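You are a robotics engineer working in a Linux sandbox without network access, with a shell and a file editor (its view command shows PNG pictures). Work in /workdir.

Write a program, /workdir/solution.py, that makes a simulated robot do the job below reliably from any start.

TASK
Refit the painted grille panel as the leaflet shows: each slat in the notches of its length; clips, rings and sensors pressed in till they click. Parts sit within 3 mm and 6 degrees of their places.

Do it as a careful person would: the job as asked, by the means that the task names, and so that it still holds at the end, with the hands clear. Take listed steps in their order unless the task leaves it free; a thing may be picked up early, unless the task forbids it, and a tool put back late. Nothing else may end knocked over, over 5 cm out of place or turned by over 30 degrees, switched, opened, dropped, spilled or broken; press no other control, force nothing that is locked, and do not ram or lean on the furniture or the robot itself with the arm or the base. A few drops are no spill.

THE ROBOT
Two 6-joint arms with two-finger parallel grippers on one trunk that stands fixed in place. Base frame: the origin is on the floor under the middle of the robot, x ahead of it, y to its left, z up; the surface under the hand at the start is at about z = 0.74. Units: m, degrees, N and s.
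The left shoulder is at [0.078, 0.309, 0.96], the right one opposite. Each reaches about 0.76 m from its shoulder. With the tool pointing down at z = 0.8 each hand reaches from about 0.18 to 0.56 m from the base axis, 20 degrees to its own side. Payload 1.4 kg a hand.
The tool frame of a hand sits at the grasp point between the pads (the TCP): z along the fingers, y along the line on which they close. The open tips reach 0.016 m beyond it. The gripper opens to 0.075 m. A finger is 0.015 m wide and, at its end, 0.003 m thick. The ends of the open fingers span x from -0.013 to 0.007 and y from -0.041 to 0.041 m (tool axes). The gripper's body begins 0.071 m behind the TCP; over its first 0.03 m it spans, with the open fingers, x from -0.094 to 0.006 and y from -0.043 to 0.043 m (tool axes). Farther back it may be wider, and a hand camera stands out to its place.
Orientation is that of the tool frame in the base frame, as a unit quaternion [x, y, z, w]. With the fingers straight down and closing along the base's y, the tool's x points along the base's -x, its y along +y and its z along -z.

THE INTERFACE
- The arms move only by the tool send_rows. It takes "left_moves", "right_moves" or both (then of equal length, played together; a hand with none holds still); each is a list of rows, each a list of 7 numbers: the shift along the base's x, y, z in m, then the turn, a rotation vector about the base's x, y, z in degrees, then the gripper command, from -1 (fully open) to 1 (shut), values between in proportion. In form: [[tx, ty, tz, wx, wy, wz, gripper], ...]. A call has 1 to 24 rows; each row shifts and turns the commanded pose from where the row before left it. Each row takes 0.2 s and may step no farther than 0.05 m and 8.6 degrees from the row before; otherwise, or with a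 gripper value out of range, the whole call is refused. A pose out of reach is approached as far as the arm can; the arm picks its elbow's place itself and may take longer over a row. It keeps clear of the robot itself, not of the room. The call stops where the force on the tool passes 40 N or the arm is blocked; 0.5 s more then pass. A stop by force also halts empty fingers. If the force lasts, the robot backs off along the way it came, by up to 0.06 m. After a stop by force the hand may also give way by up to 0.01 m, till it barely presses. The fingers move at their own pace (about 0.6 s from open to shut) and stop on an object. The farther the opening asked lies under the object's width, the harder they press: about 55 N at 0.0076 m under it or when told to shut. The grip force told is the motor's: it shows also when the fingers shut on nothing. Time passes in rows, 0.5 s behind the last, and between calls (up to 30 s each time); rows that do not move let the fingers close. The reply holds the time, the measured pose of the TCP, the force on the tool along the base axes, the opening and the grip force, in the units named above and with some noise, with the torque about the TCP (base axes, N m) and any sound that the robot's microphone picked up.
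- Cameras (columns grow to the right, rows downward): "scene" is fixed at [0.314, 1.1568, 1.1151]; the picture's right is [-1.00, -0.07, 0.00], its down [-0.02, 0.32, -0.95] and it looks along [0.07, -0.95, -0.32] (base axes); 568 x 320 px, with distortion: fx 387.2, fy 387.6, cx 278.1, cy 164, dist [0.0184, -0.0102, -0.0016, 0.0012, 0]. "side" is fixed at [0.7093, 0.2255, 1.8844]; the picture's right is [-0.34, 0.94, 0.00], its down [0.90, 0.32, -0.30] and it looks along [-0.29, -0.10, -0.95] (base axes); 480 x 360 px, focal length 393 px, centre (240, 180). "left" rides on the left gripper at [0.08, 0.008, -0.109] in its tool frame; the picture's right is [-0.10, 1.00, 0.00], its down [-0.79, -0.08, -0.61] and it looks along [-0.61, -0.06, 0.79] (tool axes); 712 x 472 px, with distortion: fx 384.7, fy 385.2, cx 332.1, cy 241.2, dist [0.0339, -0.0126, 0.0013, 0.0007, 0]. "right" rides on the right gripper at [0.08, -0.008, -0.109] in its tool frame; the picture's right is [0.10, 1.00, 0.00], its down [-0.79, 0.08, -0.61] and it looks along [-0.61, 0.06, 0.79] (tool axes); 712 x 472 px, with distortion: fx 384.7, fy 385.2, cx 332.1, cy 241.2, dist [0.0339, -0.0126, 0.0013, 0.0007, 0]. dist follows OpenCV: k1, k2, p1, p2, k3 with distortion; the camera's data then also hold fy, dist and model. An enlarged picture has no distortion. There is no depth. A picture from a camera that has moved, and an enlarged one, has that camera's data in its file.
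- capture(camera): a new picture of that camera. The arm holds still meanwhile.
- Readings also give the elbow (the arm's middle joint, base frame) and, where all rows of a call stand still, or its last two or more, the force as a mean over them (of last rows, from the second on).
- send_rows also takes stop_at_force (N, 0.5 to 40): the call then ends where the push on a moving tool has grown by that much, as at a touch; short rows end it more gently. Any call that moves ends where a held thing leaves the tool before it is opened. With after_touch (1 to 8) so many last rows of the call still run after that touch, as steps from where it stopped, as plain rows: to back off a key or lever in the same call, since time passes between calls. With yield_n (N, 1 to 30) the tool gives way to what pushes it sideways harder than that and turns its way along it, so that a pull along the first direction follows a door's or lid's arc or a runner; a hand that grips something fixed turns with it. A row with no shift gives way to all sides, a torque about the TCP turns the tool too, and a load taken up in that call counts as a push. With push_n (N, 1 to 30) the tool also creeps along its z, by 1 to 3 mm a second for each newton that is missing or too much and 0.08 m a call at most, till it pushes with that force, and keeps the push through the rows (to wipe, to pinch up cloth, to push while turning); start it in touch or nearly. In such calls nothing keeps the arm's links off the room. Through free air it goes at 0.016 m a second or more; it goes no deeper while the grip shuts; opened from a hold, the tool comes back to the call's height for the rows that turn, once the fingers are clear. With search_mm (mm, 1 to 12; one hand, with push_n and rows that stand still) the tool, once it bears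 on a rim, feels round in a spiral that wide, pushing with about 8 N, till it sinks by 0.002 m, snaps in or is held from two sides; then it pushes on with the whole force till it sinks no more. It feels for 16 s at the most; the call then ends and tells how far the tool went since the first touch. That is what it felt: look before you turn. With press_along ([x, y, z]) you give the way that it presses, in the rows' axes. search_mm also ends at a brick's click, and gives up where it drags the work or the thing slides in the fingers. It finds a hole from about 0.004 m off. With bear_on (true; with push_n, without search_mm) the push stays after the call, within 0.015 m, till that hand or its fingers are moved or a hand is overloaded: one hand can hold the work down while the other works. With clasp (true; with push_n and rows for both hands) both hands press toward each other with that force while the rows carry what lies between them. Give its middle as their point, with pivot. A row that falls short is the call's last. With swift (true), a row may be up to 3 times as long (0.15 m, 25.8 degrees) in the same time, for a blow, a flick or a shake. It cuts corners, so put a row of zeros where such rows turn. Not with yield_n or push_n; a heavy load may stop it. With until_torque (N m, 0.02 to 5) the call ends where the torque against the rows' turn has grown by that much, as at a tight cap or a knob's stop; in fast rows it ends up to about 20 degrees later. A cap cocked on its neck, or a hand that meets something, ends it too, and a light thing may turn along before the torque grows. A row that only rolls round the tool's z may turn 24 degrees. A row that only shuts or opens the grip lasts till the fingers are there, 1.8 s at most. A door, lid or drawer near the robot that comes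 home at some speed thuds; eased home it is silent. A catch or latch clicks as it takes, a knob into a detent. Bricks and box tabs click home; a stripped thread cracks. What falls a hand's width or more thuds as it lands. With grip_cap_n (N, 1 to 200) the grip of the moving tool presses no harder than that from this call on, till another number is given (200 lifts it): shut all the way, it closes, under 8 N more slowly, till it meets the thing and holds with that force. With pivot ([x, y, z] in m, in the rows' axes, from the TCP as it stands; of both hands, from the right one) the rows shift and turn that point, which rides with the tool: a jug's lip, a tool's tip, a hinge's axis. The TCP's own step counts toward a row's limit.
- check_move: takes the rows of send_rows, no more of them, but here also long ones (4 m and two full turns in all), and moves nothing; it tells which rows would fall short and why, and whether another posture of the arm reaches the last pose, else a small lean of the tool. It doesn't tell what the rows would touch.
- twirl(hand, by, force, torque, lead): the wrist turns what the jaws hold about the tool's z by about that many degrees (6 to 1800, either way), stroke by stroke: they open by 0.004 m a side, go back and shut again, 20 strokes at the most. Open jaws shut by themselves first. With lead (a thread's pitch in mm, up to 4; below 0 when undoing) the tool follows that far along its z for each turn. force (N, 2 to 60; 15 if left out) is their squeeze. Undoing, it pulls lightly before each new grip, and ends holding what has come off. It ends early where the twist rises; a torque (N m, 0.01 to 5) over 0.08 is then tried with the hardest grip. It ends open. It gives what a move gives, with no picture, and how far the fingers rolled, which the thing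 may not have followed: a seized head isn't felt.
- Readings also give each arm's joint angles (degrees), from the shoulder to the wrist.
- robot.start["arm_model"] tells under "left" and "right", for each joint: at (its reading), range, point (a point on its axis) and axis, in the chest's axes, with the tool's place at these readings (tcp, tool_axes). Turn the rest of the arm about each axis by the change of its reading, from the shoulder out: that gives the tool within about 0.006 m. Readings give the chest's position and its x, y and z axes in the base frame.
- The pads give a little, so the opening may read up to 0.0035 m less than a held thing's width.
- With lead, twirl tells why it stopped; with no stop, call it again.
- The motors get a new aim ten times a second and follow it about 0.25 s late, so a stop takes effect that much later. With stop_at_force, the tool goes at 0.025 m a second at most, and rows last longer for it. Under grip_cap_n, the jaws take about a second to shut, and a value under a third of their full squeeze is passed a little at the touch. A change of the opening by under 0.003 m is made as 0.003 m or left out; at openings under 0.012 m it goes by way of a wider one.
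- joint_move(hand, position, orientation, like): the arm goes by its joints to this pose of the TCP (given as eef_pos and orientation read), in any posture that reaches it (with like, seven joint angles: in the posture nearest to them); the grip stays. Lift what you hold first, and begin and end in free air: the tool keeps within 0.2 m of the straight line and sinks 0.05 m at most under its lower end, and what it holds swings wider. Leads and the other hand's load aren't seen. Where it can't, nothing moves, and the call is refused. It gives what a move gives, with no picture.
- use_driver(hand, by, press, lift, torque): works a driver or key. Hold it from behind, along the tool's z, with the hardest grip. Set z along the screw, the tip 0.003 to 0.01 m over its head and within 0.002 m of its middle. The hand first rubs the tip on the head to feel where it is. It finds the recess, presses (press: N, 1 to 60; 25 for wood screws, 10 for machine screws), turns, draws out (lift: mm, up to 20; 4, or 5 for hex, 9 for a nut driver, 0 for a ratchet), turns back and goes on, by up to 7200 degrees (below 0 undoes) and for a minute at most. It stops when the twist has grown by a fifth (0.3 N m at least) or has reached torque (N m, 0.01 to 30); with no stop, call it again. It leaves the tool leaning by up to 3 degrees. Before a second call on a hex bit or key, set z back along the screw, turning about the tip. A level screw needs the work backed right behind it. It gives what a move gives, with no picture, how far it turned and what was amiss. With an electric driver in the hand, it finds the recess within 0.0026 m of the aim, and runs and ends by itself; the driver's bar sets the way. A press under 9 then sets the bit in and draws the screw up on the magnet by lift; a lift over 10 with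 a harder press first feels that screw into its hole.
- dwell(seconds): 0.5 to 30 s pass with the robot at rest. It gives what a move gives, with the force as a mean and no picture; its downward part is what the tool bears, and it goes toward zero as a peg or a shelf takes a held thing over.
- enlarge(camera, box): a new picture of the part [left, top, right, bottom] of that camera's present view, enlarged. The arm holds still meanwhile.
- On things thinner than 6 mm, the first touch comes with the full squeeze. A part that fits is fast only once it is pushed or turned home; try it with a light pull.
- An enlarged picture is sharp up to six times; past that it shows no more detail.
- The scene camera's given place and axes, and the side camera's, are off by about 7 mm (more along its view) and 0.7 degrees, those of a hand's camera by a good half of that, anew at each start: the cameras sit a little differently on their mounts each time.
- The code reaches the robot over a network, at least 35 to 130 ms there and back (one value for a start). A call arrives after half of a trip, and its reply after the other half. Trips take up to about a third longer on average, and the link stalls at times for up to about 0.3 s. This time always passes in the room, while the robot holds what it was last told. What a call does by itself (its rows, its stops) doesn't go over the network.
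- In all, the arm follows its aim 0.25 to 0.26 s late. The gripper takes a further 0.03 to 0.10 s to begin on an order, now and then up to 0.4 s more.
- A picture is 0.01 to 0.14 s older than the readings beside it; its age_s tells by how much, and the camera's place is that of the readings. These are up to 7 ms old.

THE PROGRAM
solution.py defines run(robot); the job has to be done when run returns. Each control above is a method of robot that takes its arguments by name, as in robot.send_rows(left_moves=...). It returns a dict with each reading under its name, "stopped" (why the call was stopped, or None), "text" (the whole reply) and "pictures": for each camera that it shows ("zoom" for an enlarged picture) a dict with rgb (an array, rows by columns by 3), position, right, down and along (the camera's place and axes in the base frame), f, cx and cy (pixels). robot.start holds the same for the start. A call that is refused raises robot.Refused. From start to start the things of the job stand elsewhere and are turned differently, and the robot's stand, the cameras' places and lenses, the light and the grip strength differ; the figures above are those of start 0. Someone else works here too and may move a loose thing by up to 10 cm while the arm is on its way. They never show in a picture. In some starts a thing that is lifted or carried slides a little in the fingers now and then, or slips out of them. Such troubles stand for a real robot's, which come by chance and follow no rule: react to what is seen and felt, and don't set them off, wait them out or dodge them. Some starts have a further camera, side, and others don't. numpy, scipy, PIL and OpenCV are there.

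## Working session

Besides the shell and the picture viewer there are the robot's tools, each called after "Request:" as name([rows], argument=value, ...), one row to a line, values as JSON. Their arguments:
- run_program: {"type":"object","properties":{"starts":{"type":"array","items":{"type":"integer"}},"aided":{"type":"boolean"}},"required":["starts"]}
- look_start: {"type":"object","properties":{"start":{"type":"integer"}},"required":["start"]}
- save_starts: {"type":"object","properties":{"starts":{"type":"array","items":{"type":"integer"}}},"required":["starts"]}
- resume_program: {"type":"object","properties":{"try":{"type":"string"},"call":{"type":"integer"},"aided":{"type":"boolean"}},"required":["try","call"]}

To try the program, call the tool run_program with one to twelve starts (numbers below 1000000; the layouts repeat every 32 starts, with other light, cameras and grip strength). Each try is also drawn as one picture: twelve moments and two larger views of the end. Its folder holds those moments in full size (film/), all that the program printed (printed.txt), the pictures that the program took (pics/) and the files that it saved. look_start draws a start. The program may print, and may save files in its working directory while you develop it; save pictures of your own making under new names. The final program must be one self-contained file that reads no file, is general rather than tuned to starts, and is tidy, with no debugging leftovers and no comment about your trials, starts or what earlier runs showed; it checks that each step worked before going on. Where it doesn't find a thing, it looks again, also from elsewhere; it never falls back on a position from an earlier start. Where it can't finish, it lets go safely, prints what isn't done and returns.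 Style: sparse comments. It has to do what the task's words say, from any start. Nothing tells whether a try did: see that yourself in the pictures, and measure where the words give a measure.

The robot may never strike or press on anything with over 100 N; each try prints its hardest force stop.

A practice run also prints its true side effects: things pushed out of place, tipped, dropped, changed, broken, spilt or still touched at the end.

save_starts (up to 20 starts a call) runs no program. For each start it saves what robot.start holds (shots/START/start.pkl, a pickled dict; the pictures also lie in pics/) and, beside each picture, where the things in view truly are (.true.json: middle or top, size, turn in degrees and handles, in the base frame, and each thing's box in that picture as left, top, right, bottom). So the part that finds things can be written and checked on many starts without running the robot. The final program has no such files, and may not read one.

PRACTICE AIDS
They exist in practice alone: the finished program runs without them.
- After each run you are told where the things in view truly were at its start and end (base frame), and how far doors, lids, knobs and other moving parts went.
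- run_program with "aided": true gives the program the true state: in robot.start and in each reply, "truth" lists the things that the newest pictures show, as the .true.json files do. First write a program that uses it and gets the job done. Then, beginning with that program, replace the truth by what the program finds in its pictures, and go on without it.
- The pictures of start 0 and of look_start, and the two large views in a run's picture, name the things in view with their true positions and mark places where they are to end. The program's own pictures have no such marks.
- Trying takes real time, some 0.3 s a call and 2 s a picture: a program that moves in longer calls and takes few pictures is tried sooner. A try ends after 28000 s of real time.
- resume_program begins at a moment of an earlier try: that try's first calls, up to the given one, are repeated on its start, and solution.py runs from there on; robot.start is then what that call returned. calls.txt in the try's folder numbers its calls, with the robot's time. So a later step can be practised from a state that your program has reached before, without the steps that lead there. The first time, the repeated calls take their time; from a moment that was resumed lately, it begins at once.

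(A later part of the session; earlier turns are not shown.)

```bash
cd /workdir && cat src/j_job.py && cat exp/ins.py && cat harness.py
```

```text
# ---------------------------------------------------------------- the job

class Job(Hands):
    def open_seats(self, kind):
        taken = [part.seat for part in self.parts if part.kind is kind]
        return [k for k in range(len(kind.seats)) if k not in taken]

    def choose(self, parts):
        """The part to fit next: its cost, the part, the number of its seat, the arm and the price of each grip."""
        kind, relief = parts[0].kind, self.relief()
        G, own = grips(kind)
        seats = self.open_seats(kind)
        around = self.relief(parts[0]) if parts[0].astray else relief
        puts = np.array([[puttings(arm, kind, kind.seats[k], G, around)[0] for k in seats] for arm in self.arms])
        takes = np.array([[takings(arm, kind, part.T, G, relief)[0] + own for part in parts] for arm in self.arms])
        costs = (takes[:, :, None] + puts[:, None]).min(3)
        pairs = list(zip(*linear_sum_assignment(np.minimum(costs.min(0), DETOUR + 1))))
        i, j = min(pairs, key=lambda pair: min(costs[:, pair[0], pair[1]].min(), DETOUR + 1 + takes[:, pair[0]].min()) - 5 * parts[pair[0]].score)
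        k = costs[:, i, j].argmin()
        note("costs", costs.min(0).round(1).tolist(), i, j, k)
        return costs[k, i, j], parts[i], seats[j], self.arms[k], puts[k, j]

    def free_places(self, part, rest):
        """Poses on the table, among the parts' first places, with room for the part and the fingers."""
        kind, relief = part.kind, self.relief(part)
        points = grid(span(0.4, 0.02), span(0.6, 0.02))
        points = points[(points @ self.table[:, :2].T + self.table[:, 2]).max(1) < 0]
        room = cv2.distanceTransform((relief.maps[0] == 0).astype(np.uint8), cv2.DIST_L2, 3)
        room = room[tuple(((points - relief.LOW) / MM).astype(int).T)] * MM
        points = thinned(points[room > min(0.07, 0.8 * room.max())], 14)
        yaws = [0.0] if len(yaws_of(kind, rest)) == 1 else np.arange(0, 360 if kind.round else 180, 30) * DEG
        places = np.array([shift(x, y, TABLE) @ spin(yaw) @ kind.rests[rest] for x, y in points for yaw in yaws])
        outline = np.c_[kind.shape.points, np.zeros(len(kind.shape.points))]
        return places[relief.depth(places, outline, 3) < 2 * MM]

    def staging(self, part, seat):
        """Where to lay a part down so that it can go on to its seat: the cost, the arm, the place and the price of each grip."""
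        kind, relief = part.kind, self.relief(part)
        G, own = grips(kind)
        overturned = kind.round and part.T[2, 2] < -0.5
        places = self.free_places(part, -2 if overturned else 0)
        if not len(places):
            return np.inf, None, None, None
        puts = [np.minimum(puttings(arm, kind, kind.seats[seat], G, relief)[0], 30 if overturned else np.inf) for arm in self.arms]
        onward = np.min([(takings(arm, kind, places, G, relief, loose=False)[0] + own + put).min(1) for arm, put in zip(self.arms, puts)], 0)
        best = np.argsort(onward)[:40]
        options = []
        for arm in self.arms:
            costs = takings(arm, kind, part.T, G, self.relief())[0] + own
            prices = np.full((len(best), len(G)), np.inf)
            able = np.isfinite(costs)
            if able.any():
                prices[:, able] = puttings(arm, kind, places[best], G[able], relief, span(24 * overturned, 12))[0]
            totals = (prices + costs).min(1) + 1.5 * onward[best]
            k = totals.argmin()
            options.append((totals[k], arm, places[best[k]], prices[k]))
            note("staging", arm.side, len(places), round(totals[k], 1), round(onward[best[k]], 1), (places[best[k]][:2, 3] / MM).round())
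        return min(options, key=lambda option: option[0])

    def secure(self, part, seat, clicked=False):
        """Makes sure that a part which was put in its seat is home."""
        part.T, part.astray = part.kind.seats[seat], True
        if not part.kind.clicks:
            self.confirm(part)
        elif not any(self.push(part, force) or clicked for force in (27, 30, 30)):
            self.confirm(part)
            print(f"A {part.kind.name} looks home, but no click was heard.")
        part.seat = seat
        for arm in self.arms:
            arm.failures.clear()

    def fit_one(self, family):
        """Takes a part to its seat or, where no one grip will do, to a better place on the table."""
        parts = sorted(self.loose(family), key=lambda part: (not part.astray, -part.score))
        first = parts[0]
        if first.astray or family is SLATS:
            parts = [first]
        if family is SLATS and not (first.astray and self.open_seats(first.kind)):
            self.identify(first, [kind for kind in SLATS if self.open_seats(kind)])
        for seat in self.open_seats(first.kind):
            if first.kind.apart(first.T, first.kind.seats[seat]) < first.kind.entry / 2:
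                return self.secure(first, seat)
        cost, part, seat, arm, prices = self.choose(parts)
        if cost > DETOUR:
            detour, other, place, tolls = self.staging(part, seat)
            if detour < cost:
                self.take(other, part, tolls)
                return self.lay_down(other, place)
        if np.isinf(cost):
            raise Gone(part, "lies where it can't be taken")
        self.take(arm, part, prices)
        arm.clicked = False
        (self.feel_in if part.kind.round else self.lay_in)(arm, part.kind.seats[seat])
        self.let_go(arm)
        self.secure(part, seat, arm.clicked)

    def search(self, family, lost, unlike):
        """Looks from three sides round where a part was last, and returns the views."""
        around, views = lost.middle, []
        for _ in range(3):
            views.append(self.view_of(np.r_[around[:2], TABLE] + grid((-0.1, 0.1), (-0.1, 0.1), [0]), 0.33, unlike=unlike + views))
        keep("search%d" % _REC.n, dict(views=[pack(v) for v in views], lost=(lost.kind.name, lost.T), truth=_REC.last.get("truth"), state=state_of(self)))
        evidence = Evidence(views, around[:2] - 0.18, around[:2] + 0.18, TABLE, self.fixtures())
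        seats = [lost.kind.seats[k] for k in self.open_seats(lost.kind)]
        found = find_parts(views, evidence, [family], self.fixtures(), family)
        found += find_astray(views, lost.kind, around, seats, self.others(lost), self.relief())
        note("found", [(p.kind.name[:9], p.astray, round(float(p.score), 2), p.dev, (p.middle / MM).round().tolist(), round(angle_between(p.T[:3, 2], UP) / DEG)) for p in found])
        self.take_stock(found)
        return views

    def find_again(self, family, lost):
        """Looks round where a part was last, then over the whole table, then round there from elsewhere."""
        views = []
        for widely in (False, True, False):
            if widely:
                self.scan([], family)
            else:
                views += self.search(family, lost, views)
            if sum(part.score > 0.5 for part in self.loose(family)) == self.lacking(family):
                break

    def fit_family(self, family):
        lost = None
        for _ in range(3 * self.lacking(family) + 12):
            try:
                for arm in self.arms:
                    if arm.load is not None:
                        self.put_back(arm)
                if lost is not None or not self.loose(family):
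                    self.find_again(family, lost or Part(next(kind for kind in family if self.open_seats(kind)), np.eye(4)))
                    lost = None
                if not self.loose(family):
                    break
                self.fit_one(family)
            except Trouble as trouble:
                print(f"Trying again: {trouble}.")
                note("TROUBLE", trouble)
                if isinstance(trouble, Gone):
                    lost = trouble.part
                    tell(self, lost)  # dev
                    self.parts.remove(lost)
            save_state(self)  # dev
            if not self.lacking(family):
                return
        raise Trouble(f"a {family[0].name if len(family) == 1 else 'slat'} can't be found or fitted")

    def leave(self):
        """Lays down whatever is held, and takes both hands clear."""
        for arm in sorted(self.arms, key=lambda arm: arm.side in self.parked):
            with contextlib.suppress(Trouble):
                if arm.load is not None:
                    self.put_back(arm)
            with contextlib.suppress(Trouble):
                self.park(arm)


def run(robot):
    job = Job(robot)
    try:
        job.survey()
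        for family in FAMILIES:
            job.fit_family(family)
    except Trouble as trouble:
        print(f"Stopped: {trouble}.")
    finally:
        job.leave()
    undone = [f"{len(job.open_seats(kind))} x {kind.name}" for kind in KINDS if job.open_seats(kind)]
    print("Not fitted: " + ", ".join(undone) + "." if undone else "All parts are fitted.")
START = int(_os.getcwd().split("start")[-1]) if "start" in _os.getcwd() else 0


def print(*a, **k):
    pass


class Tester(Job):
    rng = np.random.default_rng(START)
    bias = np.zeros(3)

    def present(self, arm, place, posed, dip=0):
        target = super().present(arm, place, posed, dip)
        note("BIAS", (self.bias / MM).round(1), attitude(target @ inv(arm.hold)))
        target, self.bias = target @ shift(*self.bias), np.zeros(3)
        return target

    def lay_in(self, arm, seat):
        kind = arm.load.kind
        for trial in range(3 if kind in SLATS else 6):
            self.bias = self.rng.uniform(-1, 1, 3) * ((3.5, 1.5, 1.5) if kind in SLATS else (2.5, 1.8, 1.5)) * MM
            super().lay_in(arm, seat)
            arm.withdraw(raised(arm.tool, kind.entry + 8 * MM))
        super().lay_in(arm, seat)


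def run(robot):
    robot = begin(robot)
    job = Tester(robot)
    try:
        job.survey()
        save_state(job)
        for family in FAMILIES[:3]:
            try:
                job.fit_family(family)
            except Trouble as trouble:
                note("FAILED", trouble)
                job.leave()
    except Exception:
        note(_tb.format_exc())
    job.leave()


# ---------------------------------------------------------------- dev harness
import pickle as _pickle, time as _time, traceback as _tb, os as _os
_LOG = None
_REC = None


def note(*a):
    if _LOG is not None:
        with np.printoptions(suppress=True, linewidth=200):
            __import__("builtins").print("[%d %.0fs]" % (_REC.n, _REC.t), *a, file=_LOG, flush=True)


def keep(name, thing):
    if _LOG is not None:
        _pickle.dump(thing, open(name + ".pkl", "wb"))


class Recorder:
    def __init__(self, robot, n=0, first=None):
        self.robot, self.start, self.Refused, self.n, self.t = robot, first or robot.start, robot.Refused, n, 0
        self.file = open("calls.pkl", "wb")
        self.truth = {}
        self.last = robot.start
        _pickle.dump(("start", {}, self.start), self.file)

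    def __getattr__(self, name):
        def call(**k):
            r = getattr(self.robot, name)(**k)
            self.n += 1
            self.t = r.get("time", self.t)
            self.last = r
            s = dict(r)
            s["pictures"] = {c: {a: b for a, b in p.items() if a != "rgb"} for c, p in r.get("pictures", {}).items()}
            _pickle.dump((name, k, s), self.file)
            self.file.flush()
            return r
        return call


def begin(robot, n=0, first=None):
    global _LOG, _REC
    _LOG = open("log.txt", "w")
    _REC = Recorder(robot, n, first)
    return _REC


UNITS = np.array([MM] * 3 + [DEG] * 3)


def attitude(T):
    return round(np.degrees(np.arcsin(np.clip(-T[2, 0], -1, 1)))), round(np.degrees(np.arcsin(T[2, 1]))), round(heading(-T[:3, 0]) / DEG)


def pack(view):
    return dict(rgb=view.rgb, f=view.f[0], fy=view.f[1], cx=view.centre[0] + .5, cy=view.centre[1] + .5, dist=view.dist, T=view.T, rider=view.riders[0][1],
                width=2 * np.abs(view.riders[0][0].corners[0][:, 1]).min(), grey=view.grey, located=view.located)


def unpack(p):
    view = View(p, p["T"], [(hand_shape(p.get("width", 0.0)), p["rider"])], p.get("grey", 150.0))
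    view.located = p.get("located", False)
    return view


def state_of(b):
    return dict(cal={k: getattr(b.calibration, k) for k in ("mounts", "views", "values", "spread")},
                parts=[(p.kind.name, p.T, p.score, p.seat, p.astray) for p in b.parts], parked=b.parked, leaflet=b.leaflet, greys=b.greys,
                blocks=[shape.corners[0] / MM for shape, _ in b.blocks], n=_REC.n, extra={k: getattr(b, k) for k in ("table",) if hasattr(b, k)},
                arms=[dict(opening=a.opening, error=a.error, hold=a.hold, origin=a.origin, read=a.read, width=a.width, load=None if a.load is None else b.parts.index(a.load)) for a in b.arms])


def save_state(b):
    keep("state%d" % _REC.n, state_of(b))


def restore(b, state):
    for k, v in state["cal"].items():
        setattr(b.calibration, k, v)
    kinds = {k.name: k for k in KINDS}
    for name, T, score, seat, *more in state["parts"]:
        b.parts.append(Part(kinds[name], T, score, *more))
        b.parts[-1].seat = seat
    for corners in state["blocks"]:
        s = Shape()
        s.solid(corners)
        b.blocks.append((s.done(), np.eye(4)))
    b.parked, b.leaflet, b.greys, b.surveyed = state["parked"], state["leaflet"], state["greys"], True
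    b.__dict__.update(state["extra"])
    for a, d in zip(b.arms, state["arms"]):
        a.opening, a.error, a.hold, a.load = d["opening"], d["error"], d["hold"], None if d["load"] is None else b.parts[d["load"]]
        if "read" in d:
            a.origin, a.read, a.width = d["origin"], d["read"], d["width"]
            a.q = a.chain.angles(a.read)[0]
    return b


def first_of(folder):
    return _pickle.load(open(folder + "/calls.pkl", "rb"))[2]


def offline(folder, state):
    from types import SimpleNamespace
    if not isinstance(state, dict):
        state = _pickle.load(open(f"{folder}/state{state}.pkl", "rb"))
    b = Job(SimpleNamespace(start=first_of(folder), Refused=KeyError))
    return restore(b, state)


def load_state(cls, robot, folder, n):
    state = _pickle.load(open(f"{folder}/state{n}.pkl", "rb"))
    first = first_of(folder)
    robot = begin(robot, state["n"], first)
    b = cls(robot)
    restore(b, state)
    b.arms[0].take(robot.dwell(seconds=0.5))
    b.arms[1].take(robot.last)
    return b


def tell(b, part):
    truth = _REC.last.get("truth")
    if truth:
        things = truth["things"] if isinstance(truth, dict) else truth
        here = apply(b.calibration.panel(), part.middle)
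        same = [t for t in things if t["name"] == part.kind.name]
        if same:
            t = min(same, key=lambda t: norm(np.array(t["centre"]) - here))
            axis = (b.calibration.panel() @ part.T)[:3]
            note("    truth-est", ((np.array(t["centre"]) - here) / MM).round(1), "z", t["centre"][2], "tilt", t["tilt"], "est", round(angle_between(axis[:, 2], UP) / DEG, 1),
                 "yaw", "" if part.kind.round else round(wrap(t["yaw"] - heading(axis[:, 0]) / DEG + 90 * (part.kind is TRIM), 180), 1))
```

```bash
cd /workdir && cat src/a_geom.py src/b_shapes.py
```

```text
"""Refits the grille panel: slats, side trims, clips, fog lights, rings and sensors, in the leaflet's order."""
import contextlib
import copy
import functools
import itertools

import cv2
import numpy as np
from scipy.optimize import linear_sum_assignment
from scipy.spatial import ConvexHull
from scipy.spatial.transform import Rotation

cv2.setNumThreads(1)
MM = 1e-3
DEG = np.pi / 180
UP = np.array([0.0, 0.0, 1.0])


# ---------------------------------------------------------------- poses

def unit(v):
    v = np.asarray(v, float)
    return v / np.maximum(np.linalg.norm(v, axis=-1, keepdims=True), 1e-12)


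def norm(v):
    return float(np.linalg.norm(v))


def rot(vector):
    return cv2.Rodrigues(np.array(vector, float))[0]


def rotvec(R):
    return Rotation.from_matrix(R).as_rotvec()


def pose(R=None, p=(0, 0, 0)):
    T = np.eye(4)
    if R is not None:
        T[:3, :3] = R
    T[:3, 3] = p
    return T


def shift(x=0.0, y=0.0, z=0.0):
    offset = np.stack(np.broadcast_arrays(x, y, z), -1)
    T = np.zeros(offset.shape[:-1] + (4, 4)) + np.eye(4)
    T[..., :3, 3] = offset
    return T


def raised(T, height):
    return shift(0, 0, height) @ T


def frame(axes, origin):
    u, _, vt = np.linalg.svd(np.array(axes, float).T)
    return pose(u @ vt, origin)


def turn(axis, angle):
    """Turns about x, y or z (0, 1, 2), for one angle or many."""
    T = np.zeros(np.shape(angle) + (4, 4)) + np.eye(4)
    i, j = (axis + 1) % 3, (axis + 2) % 3
    T[..., i, i] = T[..., j, j] = np.cos(angle)
    T[..., j, i], T[..., i, j] = np.sin(angle), -np.sin(angle)
    return T


def spin(angle):
    return turn(2, angle)


def inv(T):
    return np.linalg.inv(T)


def apply(T, points):
    origin = T[..., None, :3, 3] if np.ndim(points) > 1 else T[..., :3, 3]
    return np.asarray(points, float) @ T[..., :3, :3].swapaxes(-1, -2) + origin


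def nudge(T, step):
    """T shifted by step[:3] and turned about its own origin by step[3:], both in the outer axes."""
    return pose(rot(step[3:]) @ T[:3, :3], T[:3, 3] + step[:3])


def gap(A, B):
    """The step that nudges A onto B."""
    return np.concatenate([B[..., :3, 3] - A[..., :3, 3], rotvec(B[..., :3, :3] @ A[..., :3, :3].swapaxes(-1, -2))], -1)


def heading(v):
    return float(np.arctan2(v[1], v[0]))


def wrap(angle, period=2 * np.pi):
    return (angle + period / 2) % period - period / 2


def angle_between(a, b):
    return float(np.arccos(np.clip(unit(a) @ unit(b), -1, 1)))


def turn_onto(a, b):
    return rot(unit(np.cross(a, b)) * angle_between(a, b))


# ---------------------------------------------------------------- shapes (given in mm)

PLAIN, DARK, WHITE, CHROME = range(4)
FACES = 20


def facets(corners):
    planes = ConvexHull(corners).equations
    planes = planes[np.unique(planes.round(5) + 0.0, axis=0, return_index=True)[1]]
    return planes[np.arange(FACES) % len(planes)]


class Shape:
    """Convex solids with a tone each, and points along the edges that a camera may see."""

    def __init__(self):
        self.edges, self.corners, self.tones = [], [], []

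    def solid(self, corners, tone=PLAIN):
        self.corners.append(np.array(corners, float) * MM)
        self.tones.append(tone)

    def prism(self, outline, low, high, tone=PLAIN):
        self.solid([(x, y, z) for x, y in outline for z in (low, high)], tone)

    def line(self, a, b, step, out=(0, 0, 0), bulge=0.0, margin=1.0):
        """With a bulge, this is the axis of a rounded edge, of which only the outline shows."""
        a, b = np.array(a, float), np.array(b, float)
        length = norm(b - a)
        count = max(int(round((length - 2 * margin) / step)), 1)
        for s in margin + (np.arange(count) + 0.5) * (length - 2 * margin) / count:
            self.edges.append(np.r_[(a + (b - a) * s / length) * MM, unit(b - a), out, bulge * MM])

    def circle(self, r, z, count, at=(0, 0), span=(0, 2 * np.pi)):
        for a in span[0] + (np.arange(count) + 0.5) * (span[1] - span[0]) / count:
            c, s = np.cos(a), np.sin(a)
            self.edges.append(np.r_[np.array([at[0] + r * c, at[1] + r * s, z]) * MM, -s, c, 0, 0, 0, 0, 0])

    def drum(self, r0, z0, r1, z1, tone, at=(0, 0)):
        a = np.arange(16) * np.pi / 8
        self.solid([(at[0] + r * np.cos(b), at[1] + r * np.sin(b), z) for r, z in ((r0, z0), (r1, z1)) for b in a], tone)

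    def flanks(self, r, z0, z1, step, at=(0, 0)):
        for side in (1, -1):
            self.line((*at, z0), (*at, z1), step, bulge=side * r, margin=0.5)

    def bar(self, x, y, z, tone, step, rounding=0.0, skip=()):
        self.solid(list(itertools.product(x, y, z)), tone)
        inner = np.array([x, y, z], float) + [rounding, -rounding]
        for axis in range(3):
            u, v = [k for k in range(3) if k != axis]
            for i, j in itertools.product((0, 1), (0, 1)):
                out = np.zeros(3)
                out[[u, v]] = 2 * i - 1, 2 * j - 1
                if any(out @ face > 0 for face in skip):
                    continue
                a = np.zeros(3)
                a[[u, v]] = inner[u, i], inner[v, j]
                b = a.copy()
                a[axis], b[axis] = inner[axis]
                self.line(a, b, step if norm(b - a) > 30 else 1.8, out, rounding, margin=0.5)

    def done(self):
        self.edges = np.array(self.edges).reshape(-1, 10)
        self.tones = np.array(self.tones)
        self.planes = np.array([facets(c) for c in self.corners])
        self.middles = np.array([c.mean(0) for c in self.corners])
        self.radii = np.array([np.linalg.norm(c - c.mean(0), axis=1).max() for c in self.corners])
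        self.hull = np.vstack(self.corners)
        self.hull = self.hull[ConvexHull(self.hull).vertices]
        self.middle = (self.hull.min(0) + self.hull.max(0)) / 2
        self.radius = np.linalg.norm(self.hull - self.middle, axis=1).max()
        self.points = np.vstack([self.hull, self.edges[self.edges[:, 9] < 2.5 * MM, :3][::3]])
        return self


# The world's frame is the panel's: origin in the middle of its top face, x away from the robot, y to the left.
TABLE = -30 * MM
TALLEST = TABLE + 34 * MM
NOTCH_X = (-39, -13, 13, 39)
NOTCH_DEPTH = 10
BOSSES = [(x, side * (110 + x / 4)) for side in (1, -1) for x in (-57, 57)]
BOSS_HEIGHT = 6
FOG_HOLES = [(22, 181), (22, -181)]
SENSOR_HOLES = [(-44, 166), (-44, -166)]


def panel_shape():
    s = Shape()
    for side in (1, -1):
        def at(x, y, z=0):
            return x, side * (y + x / 4), z

        for z, step in ((0, 6), (-22, 18)):
            s.line((75, 0, z), (75, side * 203, z), step)
            s.line((-75, 0, z), (-75, side * 181, z), step)
            s.line((58, side * 220, z), (-14, side * 220, z), step * 0.6)
            s.line((-28, side * 215.64, z), (-65, side * 195.45, z), step * 0.6)
        for x in (53, -53):
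            s.line((x, 0, 0), at(x, 98), 6)
        walls = [-53] + [x + d for x in NOTCH_X for d in (-5.8, 5.8)] + [53]
        for a, b in zip(walls[::2], walls[1::2]):
            s.line(at(a, 98), at(b, 98), 3.5, margin=1.5)
            s.prism([at(x, y)[:2] for x in (a, b) for y in (98, 113)], -22, 0)
        for x in NOTCH_X:
            end = side * (110.8 + x / 4)
            s.line((x - 5.8, end, 0), (x + 5.8, end, 0), 3, margin=1.5)
            for wall in (x - 5.8, x + 5.8):
                s.line(at(wall, 98), (wall, end, 0), 3, margin=1.5)
        s.prism([at(x, y)[:2] for x in (-53, 53) for y in (98, 113)], -22, -NOTCH_DEPTH - 0.5, DARK)
        s.prism([at(-75, 112)[:2], at(75, 112)[:2], (75, side * 220), (-20, side * 220), (-75, side * 190)], -22, 0)
        s.prism([(side * x, y * (113 + side * x / 4)) for x in (53, 75) for y in (1, -1)], -22, 0)
    s.prism([(x, y * (98 + x / 4)) for x in (53, -53) for y in (1, -1)], -22, -19.5, DARK)
    s.prism([(x, y) for x in (91, -91) for y in (236, -236)], -30, -22)
    for x, y in ((80, 60), (80, -60), (-80, 60), (-80, -60), (0, 225), (0, -225)):
        dx, dy = (5, 12) if x else (12, 5)
        s.prism([(x + i * dx, y + j * dy) for i in (1, -1) for j in (1, -1)], -22, -12)
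    for xy in BOSSES:
        s.drum(5.8, 0, 5.8, BOSS_HEIGHT, DARK, xy)
        s.circle(5.8, 0, 10, xy)
        s.circle(5.6, BOSS_HEIGHT - 0.2, 10, xy)
    for xy in FOG_HOLES:
        s.circle(21.3, 0, 32, xy)
    for xy in SENSOR_HOLES:
        s.circle(8, 0, 16, xy)
    return s.done()


def slat_shape(half):
    s = Shape()
    cap = half - 16
    s.bar((-cap, cap), (-5, 5), (0, 18), DARK, 14, 0.8, skip=[UP])
    s.bar((-cap, cap), (-4.8, 4.8), (18, 22), CHROME, 14, 1.3, skip=[-UP])
    for side in (1, -1):
        s.bar(sorted((side * (cap - 2), side * half)), (-5, 5), (0, 10), DARK, 14, 0.8, skip=[(-side, 0, 0)])
        s.line((-cap, 5 * side, 18.4), (cap, 5 * side, 18.4), 14)
        s.line((side * cap, -5, 18.4), (side * cap, 5, 18.4), 1.6)
    return s.done()


def trim_shape():
    s = Shape()
    s.prism([(x * a, y * b) for x in (1, -1) for y in (1, -1) for a, b in ((71, 7.4), (67.4, 11))], 0, 6, CHROME)
    for side in (1, -1):
        for z in (0, 6):
            s.line((-65, side * 11, z), (65, side * 11, z), 6)
            s.line((side * 71, -5, z), (side * 71, 5, z), 3)
            s.circle(6.6, z, 16, (side * 58.75, 0))
    for k, (x, y) in enumerate(((1, 1), (-1, 1), (-1, -1), (1, -1))):
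        s.circle(6, 6, 2, (x * 65, y * 5), (k * np.pi / 2, (k + 1) * np.pi / 2))
    s.bar((-40, 40), (-8.75, 8.75), (6, 16), CHROME, 8, 2.0, skip=[-UP])
    return s.done()


def turned_shape(profile, tones, rims, flanks):
    """A body of revolution from (radius, height) pairs."""
    s = Shape()
    for (low, high), tone in zip(profile, tones):
        s.drum(*low, *high, tone)
    for r, z in rims:
        s.circle(r, z, int(np.clip(3 * r, 8, 36)))
    for r, low, high in flanks:
        s.flanks(r, low, high, 1.4 if r < 12 else 2.5)
    return s.done()


def clip_shape():
    return turned_shape([((1.8, 0), (3, 3)), ((3, 3), (3, 14)), ((9.5, 14), (9.5, 23.6)), ((9.5, 23.6), (7.7, 25))], [DARK] * 4,
                        [(1.8, 0), (3, 3), (9.5, 14), (9.5, 23.6), (7.7, 25)], [(3, 3, 14), (9.5, 14, 23.6)])


def fog_shape():
    return turned_shape([((19, 0), (20.4, 1.6)), ((20.4, 1.6), (20.4, 16)), ((24, 16), (24, 24.6)), ((24, 24.6), (22.4, 26.1)),
                         ((18.5, 26.1), (13, 31)), ((13, 31), (4, 34))], [DARK] * 4 + [CHROME] * 2,
                        [(19, 0), (20.4, 1.6), (24, 16), (24, 24.6), (22.4, 26.1), (18.5, 26.1)], [(20.4, 1.6, 16), (24, 16, 24.6)])


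def sensor_shape():
    return turned_shape([((7, 0), (7.5, 1)), ((7.5, 1), (7.5, 16)), ((11, 16), (11, 25)), ((11, 25), (9.7, 26))], [DARK] * 2 + [WHITE] * 2,
                        [(7, 0), (7.5, 1), (11, 16), (11, 25)], [(7.5, 1, 16), (11, 16, 25)])


def ring_shape():
    s = Shape()
    for k in range(12):
        for section in (((25.7, 0), (29, 0), (29, 10), (25.7, 10)), ((20.5, 10), (29, 10), (29, 11), (27.3, 14), (20.5, 14))):
            s.solid([(r * np.cos(a), r * np.sin(a), z) for r, z in section for a in (k * np.pi / 6, (k + 1) * np.pi / 6)], CHROME)
    for r, z in ((29, 0), (29, 10.6), (27.3, 14), (19.8, 14), (19.8, 10), (24.8, 0)):
        s.circle(r, z, 36)
    s.flanks(29, 0, 10.6, 2.5)
    return s.done()


def box_shape(x, y, z):
    s = Shape()
    s.solid(list(itertools.product(x, y, z)))
    return s.done()


def leaflet_shape():
    s = Shape()
    lean = np.array([np.sin(35 * DEG), 0, np.cos(35 * DEG)])
    corners = [up * lean + (0, y, 2) for up, y in ((0, -212), (0, 212), (298, 212), (298, -212))]
    s.solid(corners + [(x, y, 0) for x in (0, 171) for y in (-215, 215)])
    for k in range(4):
        s.line(corners[k - 1], corners[k], 14)
    return s.done()


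def stand_shape():
    """The beam that carries the arms, and their upper links, in the base frame."""
    s = Shape()
    s.prism([(x, y) for x in (-120, 163) for y in (-435, 435)], 800, 863, DARK)
    for y in (-300, 300):
        s.drum(80, 863, 80, 1100, DARK, (60, y))
    return s.done()


# A finger in its tool frame, from the tip up: z, x of its back edge, thickness. Its front edge is at x = 6.3.
FINGER = ((16, -7.3, 2.9), (-11.9, -30, 7.7), (-34.7, -52, 17.2), (-48, -76, 28), (-52, -94, 30), (-71, -94, 30))


def hand_shape(width):
    s = Shape()
    for side in (1, -1):
        def at(x, y, z):
            return x, side * (y + width / MM / 2), z

        for pair in zip(FINGER, FINGER[1:]):
            s.solid([at(x, y, min(z, 15.3)) for z, back, thick in pair for x in (6.3, back) for y in (0, thick)], DARK)
        s.line(at(6.3, 2.86, 15.3), at(6.3, 7.65, -11.9), 2.5, margin=3)
        s.line(at(6.3, 7.65, -11.9), at(6.3, 14.3, -27.9), 2.5, margin=2)
        for y in (1.0, 1.45, 1.9):
            s.line(at(6.3, y - 0.2, 15.3), at(6.3, y + 0.2, 15.3), 1, margin=0)
        s.line(at(4.5, 0, 15.3), at(-7.3, 0, 15.3), 2.2, margin=1.5)
        s.line(at(-7.3, 0, 15.3), at(-35.6, 0.92, -19.7), 3, margin=4)
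    s.prism([(x, y) for x in (-94, 9) for y in (-47, 47)], -88, -59, DARK)
    return s.done()


def hand_points(width, eye):
    """Points all over the hand, its wrist and its camera; the last column is 1 for those that keep a wider berth."""
    levels, backs, thicks = np.array(FINGER)[::-1].T
    points = []
    for z in (16, 12, 8, 3, -3, -11, -22, -34, -43, -52):
        back, thick = np.interp(z, levels, backs), np.interp(z, levels, thicks)
        for x in np.linspace(back, 6.3, int((6.3 - back) / (6 if z > 0 else 14)) + 2):
            points += [(x, side * (y + width / MM / 2), z, z < -20) for side in (1, -1) for y in (0, thick)]
    points += [(x, y, -59, 1) for x in np.linspace(-94, 9, 7) for y in np.linspace(-47, 47, 7)]
    points += [(x, y, -88, 1) for x in (-94, -44, 9) for y in (-47, 0, 47)]
    points += [(36 * np.cos(a) - 44, 36 * np.sin(a), z, 1) for a in np.arange(8) * np.pi / 4 for z in (-115, -150, -190)]
    x, y, z = eye / MM + (7.5, 0, -9.5)
    points += [(x + a, y + b, z + c, 1) for a, c in ((16, -2), (2, 16), (-16, 2), (-2, -16)) for b in (12, 0, -12)]
    points += [(a, y, z + 4, 1) for a in (10, 25, 40, 55)]
    return np.array(points, float) * (MM, MM, MM, 1)


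class Scene:
    """Placed shapes, for rays and distances."""

    def __init__(self, placed):
        planes = []
        for shape, T in placed:
            normals = shape.planes[..., :3] @ T[:3, :3].T
            planes.append(np.dstack([normals, shape.planes[..., 3] - normals @ T[:3, 3]]))
        self.planes = np.concatenate(planes)
        self.middles = np.vstack([apply(T, shape.middles) for shape, T in placed])
        self.radii = np.concatenate([shape.radii for shape, _ in placed])
        self.tones = np.concatenate([shape.tones for shape, _ in placed])
        self.owners = np.concatenate([np.full(len(shape.radii), k) for k, (shape, _) in enumerate(placed)])

    def cast(self, eye, rays, grow=0.0):
        """Depth, tone and owner of what each unit ray meets first. A solid round the eye doesn't count."""
        grow = np.broadcast_to(grow, self.radii.shape)
        offset = self.middles - eye
        along = rays @ offset.T
        ray, solid = np.nonzero((offset ** 2).sum(1) - along ** 2 < (self.radii + 2 * np.abs(grow)) ** 2)
        room = grow[:, None] - self.planes[..., :3] @ eye - self.planes[..., 3]
        slope = np.einsum("pfk,pk->pf", self.planes[solid, :, :3], rays[ray])
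        t = room[solid] / np.where(np.abs(slope) < 1e-12, 1e-12, slope)
        enter = np.where(slope < 0, t, -1).max(1)
        hit = (enter < np.where(slope >= 0, t, 9).min(1)) & (enter > 0.03)
        depths = np.full(along.shape, np.inf)
        depths[ray[hit], solid[hit]] = enter[hit]
        first = depths.argmin(1)
        depth = depths.min(1)
        met = np.isfinite(depth)
        return depth, np.where(met, self.tones[first], PLAIN), np.where(met, self.owners[first], -1)


class Kind:
    """A kind of part. It is taken across width, with the pads above floor, at one of slides along its x.
    It meets the rim of its seat at entry over the seated height, and goes in slanted by so many degrees.
    Lengths are in mm. The first of its rests is the usual one."""

    def __init__(self, name, shape, seats, rests, width, floor, entry, slides=(0,), slant=0, clicks=False):
        self.name, self.shape, self.seats, self.slant, self.clicks = name, shape, seats, slant, clicks
        self.width, self.floor, self.entry, self.slides = width * MM, floor * MM, entry * MM, np.array(slides) * MM
        self.round = len(slides) == 1
        self.ends = shape.middle + np.outer((0.5, -0.5), np.ptp(shape.hull, axis=0) * np.eye(3)[2 if self.round else 0])
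        self.rests = []
        for T in rests:
            middle = apply(T, shape.middle)
            self.rests.append(shift(-middle[0], -middle[1], -apply(T, shape.hull)[:, 2].min()) @ T)

    def apart(self, A, B):
        """How far the ends of a part at A are from those of one at B, whichever way round."""
        here, there = apply(A, self.ends), apply(B, self.ends)
        return min(np.linalg.norm(here - ends, axis=1).max() for ends in (there, there[::-1]))


def seat(x, y, z, angle=0.0):
    return shift(x * MM, y * MM, z * MM) @ spin(angle)


PANEL, LEAFLET, STAND = panel_shape(), leaflet_shape(), stand_shape()
UPRIGHT, UPSIDE_DOWN, ON_SIDE, LYING, PROPPED = np.eye(4), turn(0, np.pi), turn(0, np.pi / 2), turn(1, np.pi / 2), turn(1, 77 * DEG)
SLATS = [Kind(name + " slat", slat_shape(110 + x / 4), [seat(x, 0, -NOTCH_DEPTH, np.pi / 2)], [UPRIGHT, ON_SIDE],
              width=10, floor=7, entry=NOTCH_DEPTH, slides=np.array([48, 60, 72]) + x / 4, slant=4.5)
         for name, x in zip(("shortest", "short", "long", "longest"), NOTCH_X)]
TRIM = Kind("side trim", trim_shape(), [seat(0, 110 * side, 0, side * np.arctan(0.25)) for side in (1, -1)], [UPRIGHT],
            width=17.5, floor=8.5, entry=BOSS_HEIGHT, slides=(27, 14, 0), slant=9)
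CLIP = Kind("push clip", clip_shape(), [seat(x, y, -6.5) for x, y in BOSSES], [LYING, UPSIDE_DOWN],
            width=19, floor=15, entry=12.5, clicks=True)
FOG = Kind("fog light", fog_shape(), [seat(x, y, -16) for x, y in FOG_HOLES], [UPRIGHT, PROPPED], width=48, floor=17.5, entry=16)
RING = Kind("fog light ring", ring_shape(), [seat(x, y, 0) for x, y in FOG_HOLES], [UPRIGHT], width=58, floor=2.5, entry=10, clicks=True)
SENSOR = Kind("parking sensor", sensor_shape(), [seat(x, y, -16) for x, y in SENSOR_HOLES], [UPRIGHT, PROPPED, UPSIDE_DOWN],
              width=22, floor=17.5, entry=16, clicks=True)
FAMILIES = [SLATS, [TRIM], [CLIP], [FOG], [RING], [SENSOR]]
KINDS = [kind for family in FAMILIES for kind in family]


class Part:
    """A part is astray when it lies on anything but the bare table."""

    def __init__(self, kind, T, score=1.0, astray=False):
        self.kind, self.T, self.score, self.astray = kind, T, score, astray
        self.sight, self.edges = 0.0, 0.0
        self.seat = None

    @property
    def shape(self):
        return self.kind.shape

    @property
    def middle(self):
        return apply(self.T, self.shape.middle)

    @property
    def corners(self):
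        return apply(self.T, self.shape.hull)
```

```bash
cd /workdir && cat src/e_arm.py src/h_grasp.py
```

```text
# ---------------------------------------------------------------- kinematics and its calibration

class Chain:
    """An arm's kinematics, for many poses at once. Angles: azimuth, shoulder, elbow, wrist pitch, wrist swing, roll."""

    def __init__(self, model, chest):
        joints = [k for k, (low, high) in enumerate(model["range"]) if high > low]
        points = apply(chest, np.array(model["point"])[joints])
        axes = unit(np.array(model["axis"])[joints] @ chest[:3, :3].T)
        tool = chest @ frame(model["tool_axes"], model["tcp"])
        wrist = points[5] + axes[5] * ((points[4] - points[5]) @ axes[5])
        self.base = np.r_[points[0, :2], points[1, 2]]
        self.offset = norm(points[1] - self.base)
        self.links = np.array([norm(points[2] - points[1]), norm(points[3] - points[2]), norm(wrist - points[3])])
        self.wrist = apply(inv(tool), wrist)
        at = self.angles(tool)[0]
        turned = self.pose(at + 0.01 * np.eye(6))
        signs = np.sign([gap(tool, T)[3:] @ axis for T, axis in zip(turned, axes)])
        spans = (np.array(model["range"])[joints] - np.array(model["at"])[joints, None]) * DEG
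        self.limits = np.sort(at[:, None] + signs[:, None] * spans, 1)

    def joints(self, q):
        """Where the elbow, the wrist's pitch joint and the wrist's middle are."""
        pitch = np.cumsum(q[..., 1:4], -1)
        out, up = self.offset + np.cumsum(self.links * np.sin(pitch), -1), np.cumsum(self.links * np.cos(pitch), -1)
        return self.base + np.stack([out * np.cos(q[..., :1]), out * np.sin(q[..., :1]), up], -1)

    def pose(self, q):
        T = turn(2, q[..., 0]) @ turn(1, q[..., 1:4].sum(-1)) @ turn(0, q[..., 4]) @ turn(2, q[..., 5])
        T[..., :3, 3] = self.joints(q)[..., 2, :] - T[..., :3, :3] @ self.wrist
        return T

    def angles(self, T):
        """The angles for poses, or for the nearest ones in reach, and by how much those fall short."""
        wrist = T[..., :3, 3] + T[..., :3, :3] @ self.wrist - self.base
        azimuth = np.arctan2(wrist[..., 1], wrist[..., 0])
        M = turn(2, -azimuth) @ T
        pitch = np.arctan2(M[..., 0, 2], M[..., 2, 2]) % (2 * np.pi)
        upper, fore, last = self.links
        out = np.hypot(wrist[..., 0], wrist[..., 1]) - self.offset - last * np.sin(pitch)
        up = wrist[..., 2] - last * np.cos(pitch)
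        longest = np.sqrt(upper ** 2 + fore ** 2 + 2 * upper * fore * np.cos(4 * DEG))
        length = np.minimum(np.hypot(out, up), longest)
        elbow = np.arccos(np.clip((length ** 2 - upper ** 2 - fore ** 2) / (2 * upper * fore), -1, 1))
        shoulder = np.arctan2(out, up) - np.arctan2(fore * np.sin(elbow), upper + fore * np.cos(elbow))
        swing, roll = -np.arcsin(np.clip(M[..., 1, 2], -1, 1)), np.arctan2(M[..., 1, 0], M[..., 1, 1])
        return np.stack([azimuth, shoulder, elbow, pitch - shoulder - elbow, swing, roll], -1), np.hypot(out, up) - length

    def slack(self, q):
        """How far the joint that is nearest to its limit is from it; a straight elbow counts as a limit."""
        return np.minimum(np.minimum(q - self.limits[:, 0], self.limits[:, 1] - q).min(-1), q[..., 2] - 10 * DEG)


UNMODELLED = np.diag([(0.7 * MM) ** 2] * 3 + [(0.13 * DEG) ** 2] * 3)


def weight_moments(q):
    lean = np.sin(np.cumsum(q[..., 1:4], -1)) * (0.76, 0.47, 0.15)
    return np.cumsum(lean[..., ::-1], -1)[..., ::-1]


class Calibration:
    """Where the panel stands, and each arm's joint offsets, sag and camera mount, fitted to all views of the panel."""

    def __init__(self, chains):
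        self.chains = chains
        self.slots = {side: slice(6 + 15 * k, 21 + 15 * k) for k, side in enumerate(chains)}
        self.mounts = {}
        self.views = []
        self.prior = np.r_[0.5, 0.15, 0.77, 0, 0, 0, np.zeros(30)]
        arm = np.r_[[2 * DEG] * 6, [0.8 * DEG] * 3, [0.7 * MM] * 3, [0.25 * DEG] * 3]
        self.sigma = np.r_[0.3, 0.3, 3 * MM, 0.1 * DEG, 0.1 * DEG, 20 * DEG, arm, arm]
        self.values = self.prior.copy()
        self.spread = np.diag(self.sigma)

    def panel(self, values=None):
        return nudge(np.eye(4), (self.values if values is None else values)[:6])

    def mount(self, side, values=None):
        """The camera's pose in the tool frame. It is only turned about the fingertips, which so stay where they are seen."""
        own = (self.values if values is None else values)[self.slots[side]]
        return moved(self.mounts[side], np.r_[0, 0, 0, own[12:]], 15 * MM * UP)

    def offsets(self, side, q, values=None):
        own = (self.values if values is None else values)[self.slots[side]]
        result = np.zeros(q.shape) + own[:6]
        result[..., 1:4] += own[6:9] * weight_moments(q)
        return result

    def tool(self, side, q, values=None):
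        """The true pose in the world for angles as they are read."""
        own = (self.values if values is None else values)[self.slots[side]]
        return inv(self.panel(values)) @ self.chains[side].pose(q + self.offsets(side, q, values)) @ shift(*own[9:12])

    def angles(self, side, T):
        q, short = self.chains[side].angles(self.panel() @ T @ shift(*-self.values[self.slots[side]][9:12]))
        return q - self.offsets(side, q - self.offsets(side, q)), short

    def misses(self, values):
        result = np.zeros((len(self.views), 6))
        for side in self.mounts:
            own = [k for k, view in enumerate(self.views) if view[0] == side]
            if own:
                q, seen, weights = (np.array([self.views[k][column] for k in own]) for column in (1, 2, 3))
                model = self.tool(side, q, values) @ self.mount(side, values)
                result[own] = (weights @ gap(model, seen)[..., None])[..., 0]
        return result

    def add(self, side, q, camera, cov):
        self.views.append((side, q, camera, np.linalg.inv(np.linalg.cholesky(cov + UNMODELLED))))
        for attempt in range(3):
            misses = self.misses(self.values)
            trust = 1 / np.sqrt(1 + (misses ** 2).sum(1, keepdims=True) / (40 if attempt else 4000))
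            J = np.array([((self.misses(self.values + step) - misses) * trust).ravel() * 1e3 for step in np.diag(self.sigma) / 1e3]).T
            pull = J.T @ (misses * trust).ravel() + (self.values - self.prior) / self.sigma
            cov = np.linalg.inv(J.T @ J + np.eye(len(pull)))
            self.values = self.values - self.sigma * (cov @ pull)
        self.spread = self.sigma[:, None] * np.linalg.cholesky(cov)

    def doubt(self, side, q, play=0.0):
        """The covariance of the camera's pose as it is reckoned for these angles, if each has so much play."""
        poses = [self.tool(side, q, values) @ self.mount(side, values) for values in self.values + self.spread.T / 100]
        poses += list(self.tool(side, q + play / 100 * np.eye(6)) @ self.mount(side))
        J = gap(self.tool(side, q) @ self.mount(side), np.array(poses)) * 100
        return J.T @ J + UNMODELLED


# ---------------------------------------------------------------- an arm

OPEN = 75 * MM


class Trouble(Exception):
    """A step didn't go as planned."""


class Gone(Trouble):
    """A part is no longer where it was."""

    def __init__(self, part, why):
        super().__init__(f"a {part.kind.name} {why}")
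        self.part = part


class Arm:
    """Moves in the world's frame. Rows always start from the pose as read, so each move also mends the last one's error."""

    def __init__(self, robot, side, calibration):
        self.robot, self.side, self.calibration = robot, side, calibration
        self.chain = calibration.chains[side]
        self.take(robot.start)
        self.opening = self.width
        self.lens = robot.start["pictures"][side]
        self.nominal_mount = inv(self.read) @ camera_pose(self.lens)
        calibration.mounts[side] = self.nominal_mount
        self.error = np.zeros(6)
        self.clicked = False
        self.load, self.hold, self.origin = None, None, None
        self.failures = []

    def take(self, reply):
        self.read = pose(Rotation.from_quat(reply[self.side + "_orientation"]).as_matrix(), reply[self.side + "_eef_pos"])
        self.q = self.chain.angles(self.read)[0]
        self.width = reply[self.side + "_gripper_width"]
        self.force = np.array(reply[self.side + "_contact_force"])  # dev

    @property
    def mount(self):
        return self.calibration.mount(self.side)

    @property
    def tool(self):
        return nudge(self.calibration.tool(self.side, self.q), self.error)

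    def send(self, steps, **options):
        """Plays steps (shift, turn) as rows. Returns why they were stopped, or None."""
        grip = float(np.clip(1 - 2 * self.opening / OPEN, -1, 1))
        rows = [[*map(float, step[:3]), *map(float, step[3:] / DEG), grip] for step in np.asarray(steps, float)]
        for batch in batches(rows, 24):
            try:
                reply = self.robot.send_rows(**{self.side + "_moves": batch}, **options)
            except self.robot.Refused as refusal:
                raise Trouble(f"a move was refused: {refusal}")
            self.take(reply)
            self.clicked |= any(sound in str(reply.get("heard")) for sound in ("snap", "click"))
            if "heard" in reply:  # dev
                note("heard", reply["heard"])
            if self.load is not None:
                self.load.T = self.tool @ self.hold
                if self.width < 3 * MM or "left the tool" in str(reply["stopped"]):
                    part, self.load = self.load, None
                    raise Gone(part, "slipped out of the fingers")
            if reply["stopped"] or "out of reach" in reply["text"]:
                note("stopped", reply["stopped"])
                return reply["stopped"] or "out of reach"
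        return None

    def readings(self, poses):
        return self.chain.pose(self.calibration.angles(self.side, np.array([nudge(T, -self.error) for T in poses]))[0])

    def steps(self, legs, pace=35 * MM):
        """Steps along legs of poses, with a halt between one leg and the next. A load is carried gently."""
        steps, here = [], self.read
        pace, swing = (pace, 7 * DEG) if self.load is None else (min(pace, 18 * MM), 4.5 * DEG)
        for leg in legs:
            aims = np.concatenate([[here], self.readings(leg)])
            moves = gap(aims[:-1], aims[1:])
            times = np.r_[0, np.cumsum(np.maximum(np.linalg.norm(moves[:, :3], axis=1) / pace, np.linalg.norm(moves[:, 3:], axis=1) / swing) + 1e-6)]
            marks = np.interp(np.linspace(0, times[-1], int(np.ceil(times[-1])) + 1), times, np.arange(len(aims)))
            index = np.minimum(marks.astype(int), len(moves) - 1)
            aims = np.array([nudge(aims[k], (mark - k) * moves[k]) for k, mark in zip(index, marks)])
            steps += [np.zeros(6)] * bool(steps) + list(gap(aims[:-1], aims[1:]))
            here = aims[-1]
        return steps

    def move(self, *poses, pace=35 * MM, **options):
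        return self.send(self.steps([[T] for T in poses], pace), **options)

    def trace(self, poses):
        """A row for each pose after the first, which stands for the present command. For moves in contact."""
        aims = self.readings(poses)
        return self.send(gap(aims[:-1], aims[1:]))

    def press(self, force):
        self.send(np.zeros((4, 6)), push_n=force, press_along=[0, 0, -1])

    def settle(self, T, within=0.5 * MM, lever=0.06, tries=4):
        """Moves to T and mends what the joints' friction leaves over. An angle counts as its arc at lever."""
        for _ in range(tries):
            miss = gap(self.tool, T)
            if norm(miss[:3]) < within and norm(miss[3:]) * lever < within:
                break
            if self.move(T):
                raise Trouble("the hand was stopped on its way")

    def withdraw(self, T):
        """Moves out of contact to T. After a push the command lies deep under the hand, so this may take several moves."""
        for _ in range(4):
            if self.move(T, pace=10 * MM) == "out of reach" or norm(gap(self.tool, T)[:3]) < 4 * MM:
                break

    def grip(self, opening):
        self.opening = min(opening, OPEN)
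        self.send([np.zeros(6)])

    def picture(self, box=None):
        if box is None:
            return self.robot.capture(camera=self.side)["pictures"][self.side]
        return self.robot.enlarge(camera=self.side, box=[float(edge) for edge in box])["pictures"]["zoom"]

    def view(self, picture):
        view = View(picture, self.tool @ self.mount, [(hand_shape(self.width), inv(self.mount))])
        view.source = self.side, self.q
        return view

    def look(self):
        picture = self.picture()
        self.read = camera_pose(picture) @ inv(self.nominal_mount)
        self.q = self.chain.angles(self.read)[0]
        return self.view(picture)


# ---------------------------------------------------------------- choosing how to hold a part

TIP_CORNERS = np.array([(6.3, 0, 16), (-7.3, 0, 16)]) * MM
PADS = np.array([-0.5, 0, 12]) * MM
DETOUR = 9.0


@functools.lru_cache(None)
def grips(kind):
    """Ways to hold a part: the tool's poses in its frame, and what each costs. The steep ones suit a part that isn't upright."""
    tilts = np.r_[np.arange(-54, 61, 3), -144, -132, -90, -72, 72, 90, 108, 120, 129, 135, 141, 147, 156] if kind.round else np.arange(-36, 55, 6)
    tilt, slide = grid(tilts * DEG, kind.slides).T
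    G = tool_turn(0.0, tilt)
    across = -0.5 + 5.3 * np.sin(np.clip(1.8 * tilt, -np.pi / 2, np.pi / 2))
    G[:, 0, 3] = -slide - (G[:, 0, 0] * across + G[:, 0, 2] * 16) * MM
    G[:, 2, 3] = kind.floor - apply(G, TIP_CORNERS)[..., 2].min(1)
    steep = np.abs(tilt) > 65 * DEG
    G[steep, :3, 3] = (kind.floor + 4 * MM) * UP - G[steep, :3, :3] @ PADS
    return G, ((np.abs(tilt) - steep * np.pi / 2) / (40 * DEG)) ** 2 + np.abs(slide - kind.slides[0]) / (40 * MM) + 2.5 * (tilt < -25 * DEG)


def stances(kind, T, G, leans=(0,), twists=(0,)):
    """Tool poses that hold a part at T in each way G: from all its like sides, leaning and twisted by these degrees."""
    if kind.round and np.abs(T[..., 2, 2]).min() > 0.9:
        sides, leans, twists = np.arange(36) * 10, (0,), (0,)
    else:
        sides = (0, 180)
        T = T @ spin(np.arctan2(T[..., 2, 1], T[..., 2, 0])) if kind.round else T
    side, lean, twist = grid(sides, leans, twists).T * DEG
    poses = T[..., None, None, :, :] @ spin(side) @ G[:, None]
    if lean.any() or twist.any():
        pads = shift(*np.moveaxis(apply(poses, PADS), -1, 0))
        level = pads @ spin(np.arctan2(poses[..., 1, 1], poses[..., 0, 1]))
        poses = level @ spin(twist) @ turn(1, lean) @ inv(level) @ poses
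    return poses, np.abs(lean) / (5 * DEG) + np.abs(twist) / (6 * DEG)


def berth(arm, poses, opening, relief):
    """What it costs to have the hand at these poses; infinite where it can't be."""
    flat, points = poses.reshape(-1, 4, 4), hand_points(opening, arm.mount[:3, 3])
    cost = strain(arm, flat)
    for level, price in ((0, np.inf), (1, 4.0), (2, 1.0), (3, 0.2)):
        open_ = np.isfinite(cost)
        cost[open_] += np.where(relief.depth(flat[open_], points, level) > -0.8 * MM, price, 0)
    open_ = np.isfinite(cost)
    cost[open_] += 0.3 * strain(arm, shift(0, 0, 35 * MM) @ flat[open_])
    for T in arm.failures:
        cost += 3 * (np.linalg.norm(flat[:, :3, 3] - T[:3, 3], axis=1) < 50 * MM) * ((flat[:, :3, :3] * T[:3, :3]).sum((1, 2)) > 1 + 2 * np.cos(20 * DEG))
    return cost.reshape(poses.shape[:-2])


def best_of(cost, *others):
    """The least cost along the last axis, and what goes with it."""
    k = tuple(np.indices(cost.shape[:-1])) + (cost.argmin(-1),)
    return cost[k], *(other[k] for other in others)


def takings(arm, kind, T, G, relief, loose=True):
    """For a part at T and each way G: the cost, pose and opening at which the arm takes it best."""
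    ways = [(6, span(32 * loose, 8), (0,))]
    if loose and not kind.round:
        ways.append((13, span(24, 12), (-45, -30, -15, 15, 30, 45)))
    options = []
    for margin, leans, twists in ways:
        opening = min(kind.width + 2 * margin * MM, OPEN)
        poses, cost = stances(kind, T, G, leans, twists)
        tips = hand_points(opening, np.zeros(3))
        foot = apply(T, kind.shape.hull)[..., 2].min(-1)[..., None, None]
        rise = np.maximum(foot + 2.4 * MM - apply(poses, tips[tips[:, 2] > 15 * MM, :3])[..., 2].min(-1), 0)
        poses[..., 2, 3] += rise
        cost = cost + np.where(rise > 5 * MM, np.inf, rise / (2 * MM)) + berth(arm, poses, opening, relief) + (margin > 6)
        options.append((cost, poses, np.full(cost.shape, opening)))
    return best_of(*(np.concatenate(column, T.ndim - 1) for column in zip(*options)))


def dipped(poses, degrees):
    return poses @ shift(*PADS) @ turn(1, -degrees * DEG) @ shift(*-PADS)


def puttings(arm, kind, T, G, relief, dips=(0,)):
    """For each way G that a part is held: the cost and pose at which the arm puts it at T best, dipped by such degrees."""
    poses, cost = stances(kind, T, G, span(6, 2))
    poses = np.concatenate([dipped(poses, dip) for dip in dips], -3)
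    cost = np.concatenate([4 * cost + abs(dip) for dip in dips])
    room = berth(arm, poses, kind.width + 4 * MM, relief)
    if kind.slant:
        room = np.maximum(room, berth(arm, raised(dipped(poses, kind.slant), 4 * MM), kind.width, relief))
    return best_of(cost + room, poses)


def pushings(arm, part, relief):
    """The cost and pose at which the arm's fingertips bear best on a part's top, and their opening."""
    opening = 45 * MM if part.kind is RING else 0.0
    tilt = np.arange(-15, 36, 5) * DEG
    G = tool_turn(0.0, tilt)
    G[:, 0, 3] = -(G[:, 0, 0] * (-0.5 + np.clip(tilt / (2 * DEG), -5, 5)) + G[:, 0, 2] * 16) * MM
    G[:, 2, 3] = part.shape.hull[:, 2].max() - apply(G, TIP_CORNERS)[..., 2].min(1)
    poses = stances(part.kind, part.T, G)[0]
    cost = berth(arm, poses, opening, relief) + (tilt[:, None] / (15 * DEG)) ** 2
    return *best_of(cost.ravel(), poses.reshape(-1, 4, 4)), opening


def squared(kind, hold):
    """A part's pose in the tool frame once the pads have centred it and turned it square to them."""
    if kind.round:
        R = turn_onto(hold[:3, 2], hold[:3, 2] * (1, 0, 1))
    else:
        R = turn_onto(hold[:3, 1], hold[:3, 1] * (0, 1, 0))
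    hold = shift(*PADS) @ pose(R) @ shift(*-PADS) @ hold
    return shift(0, -hold[1, 3], 0) @ hold
```

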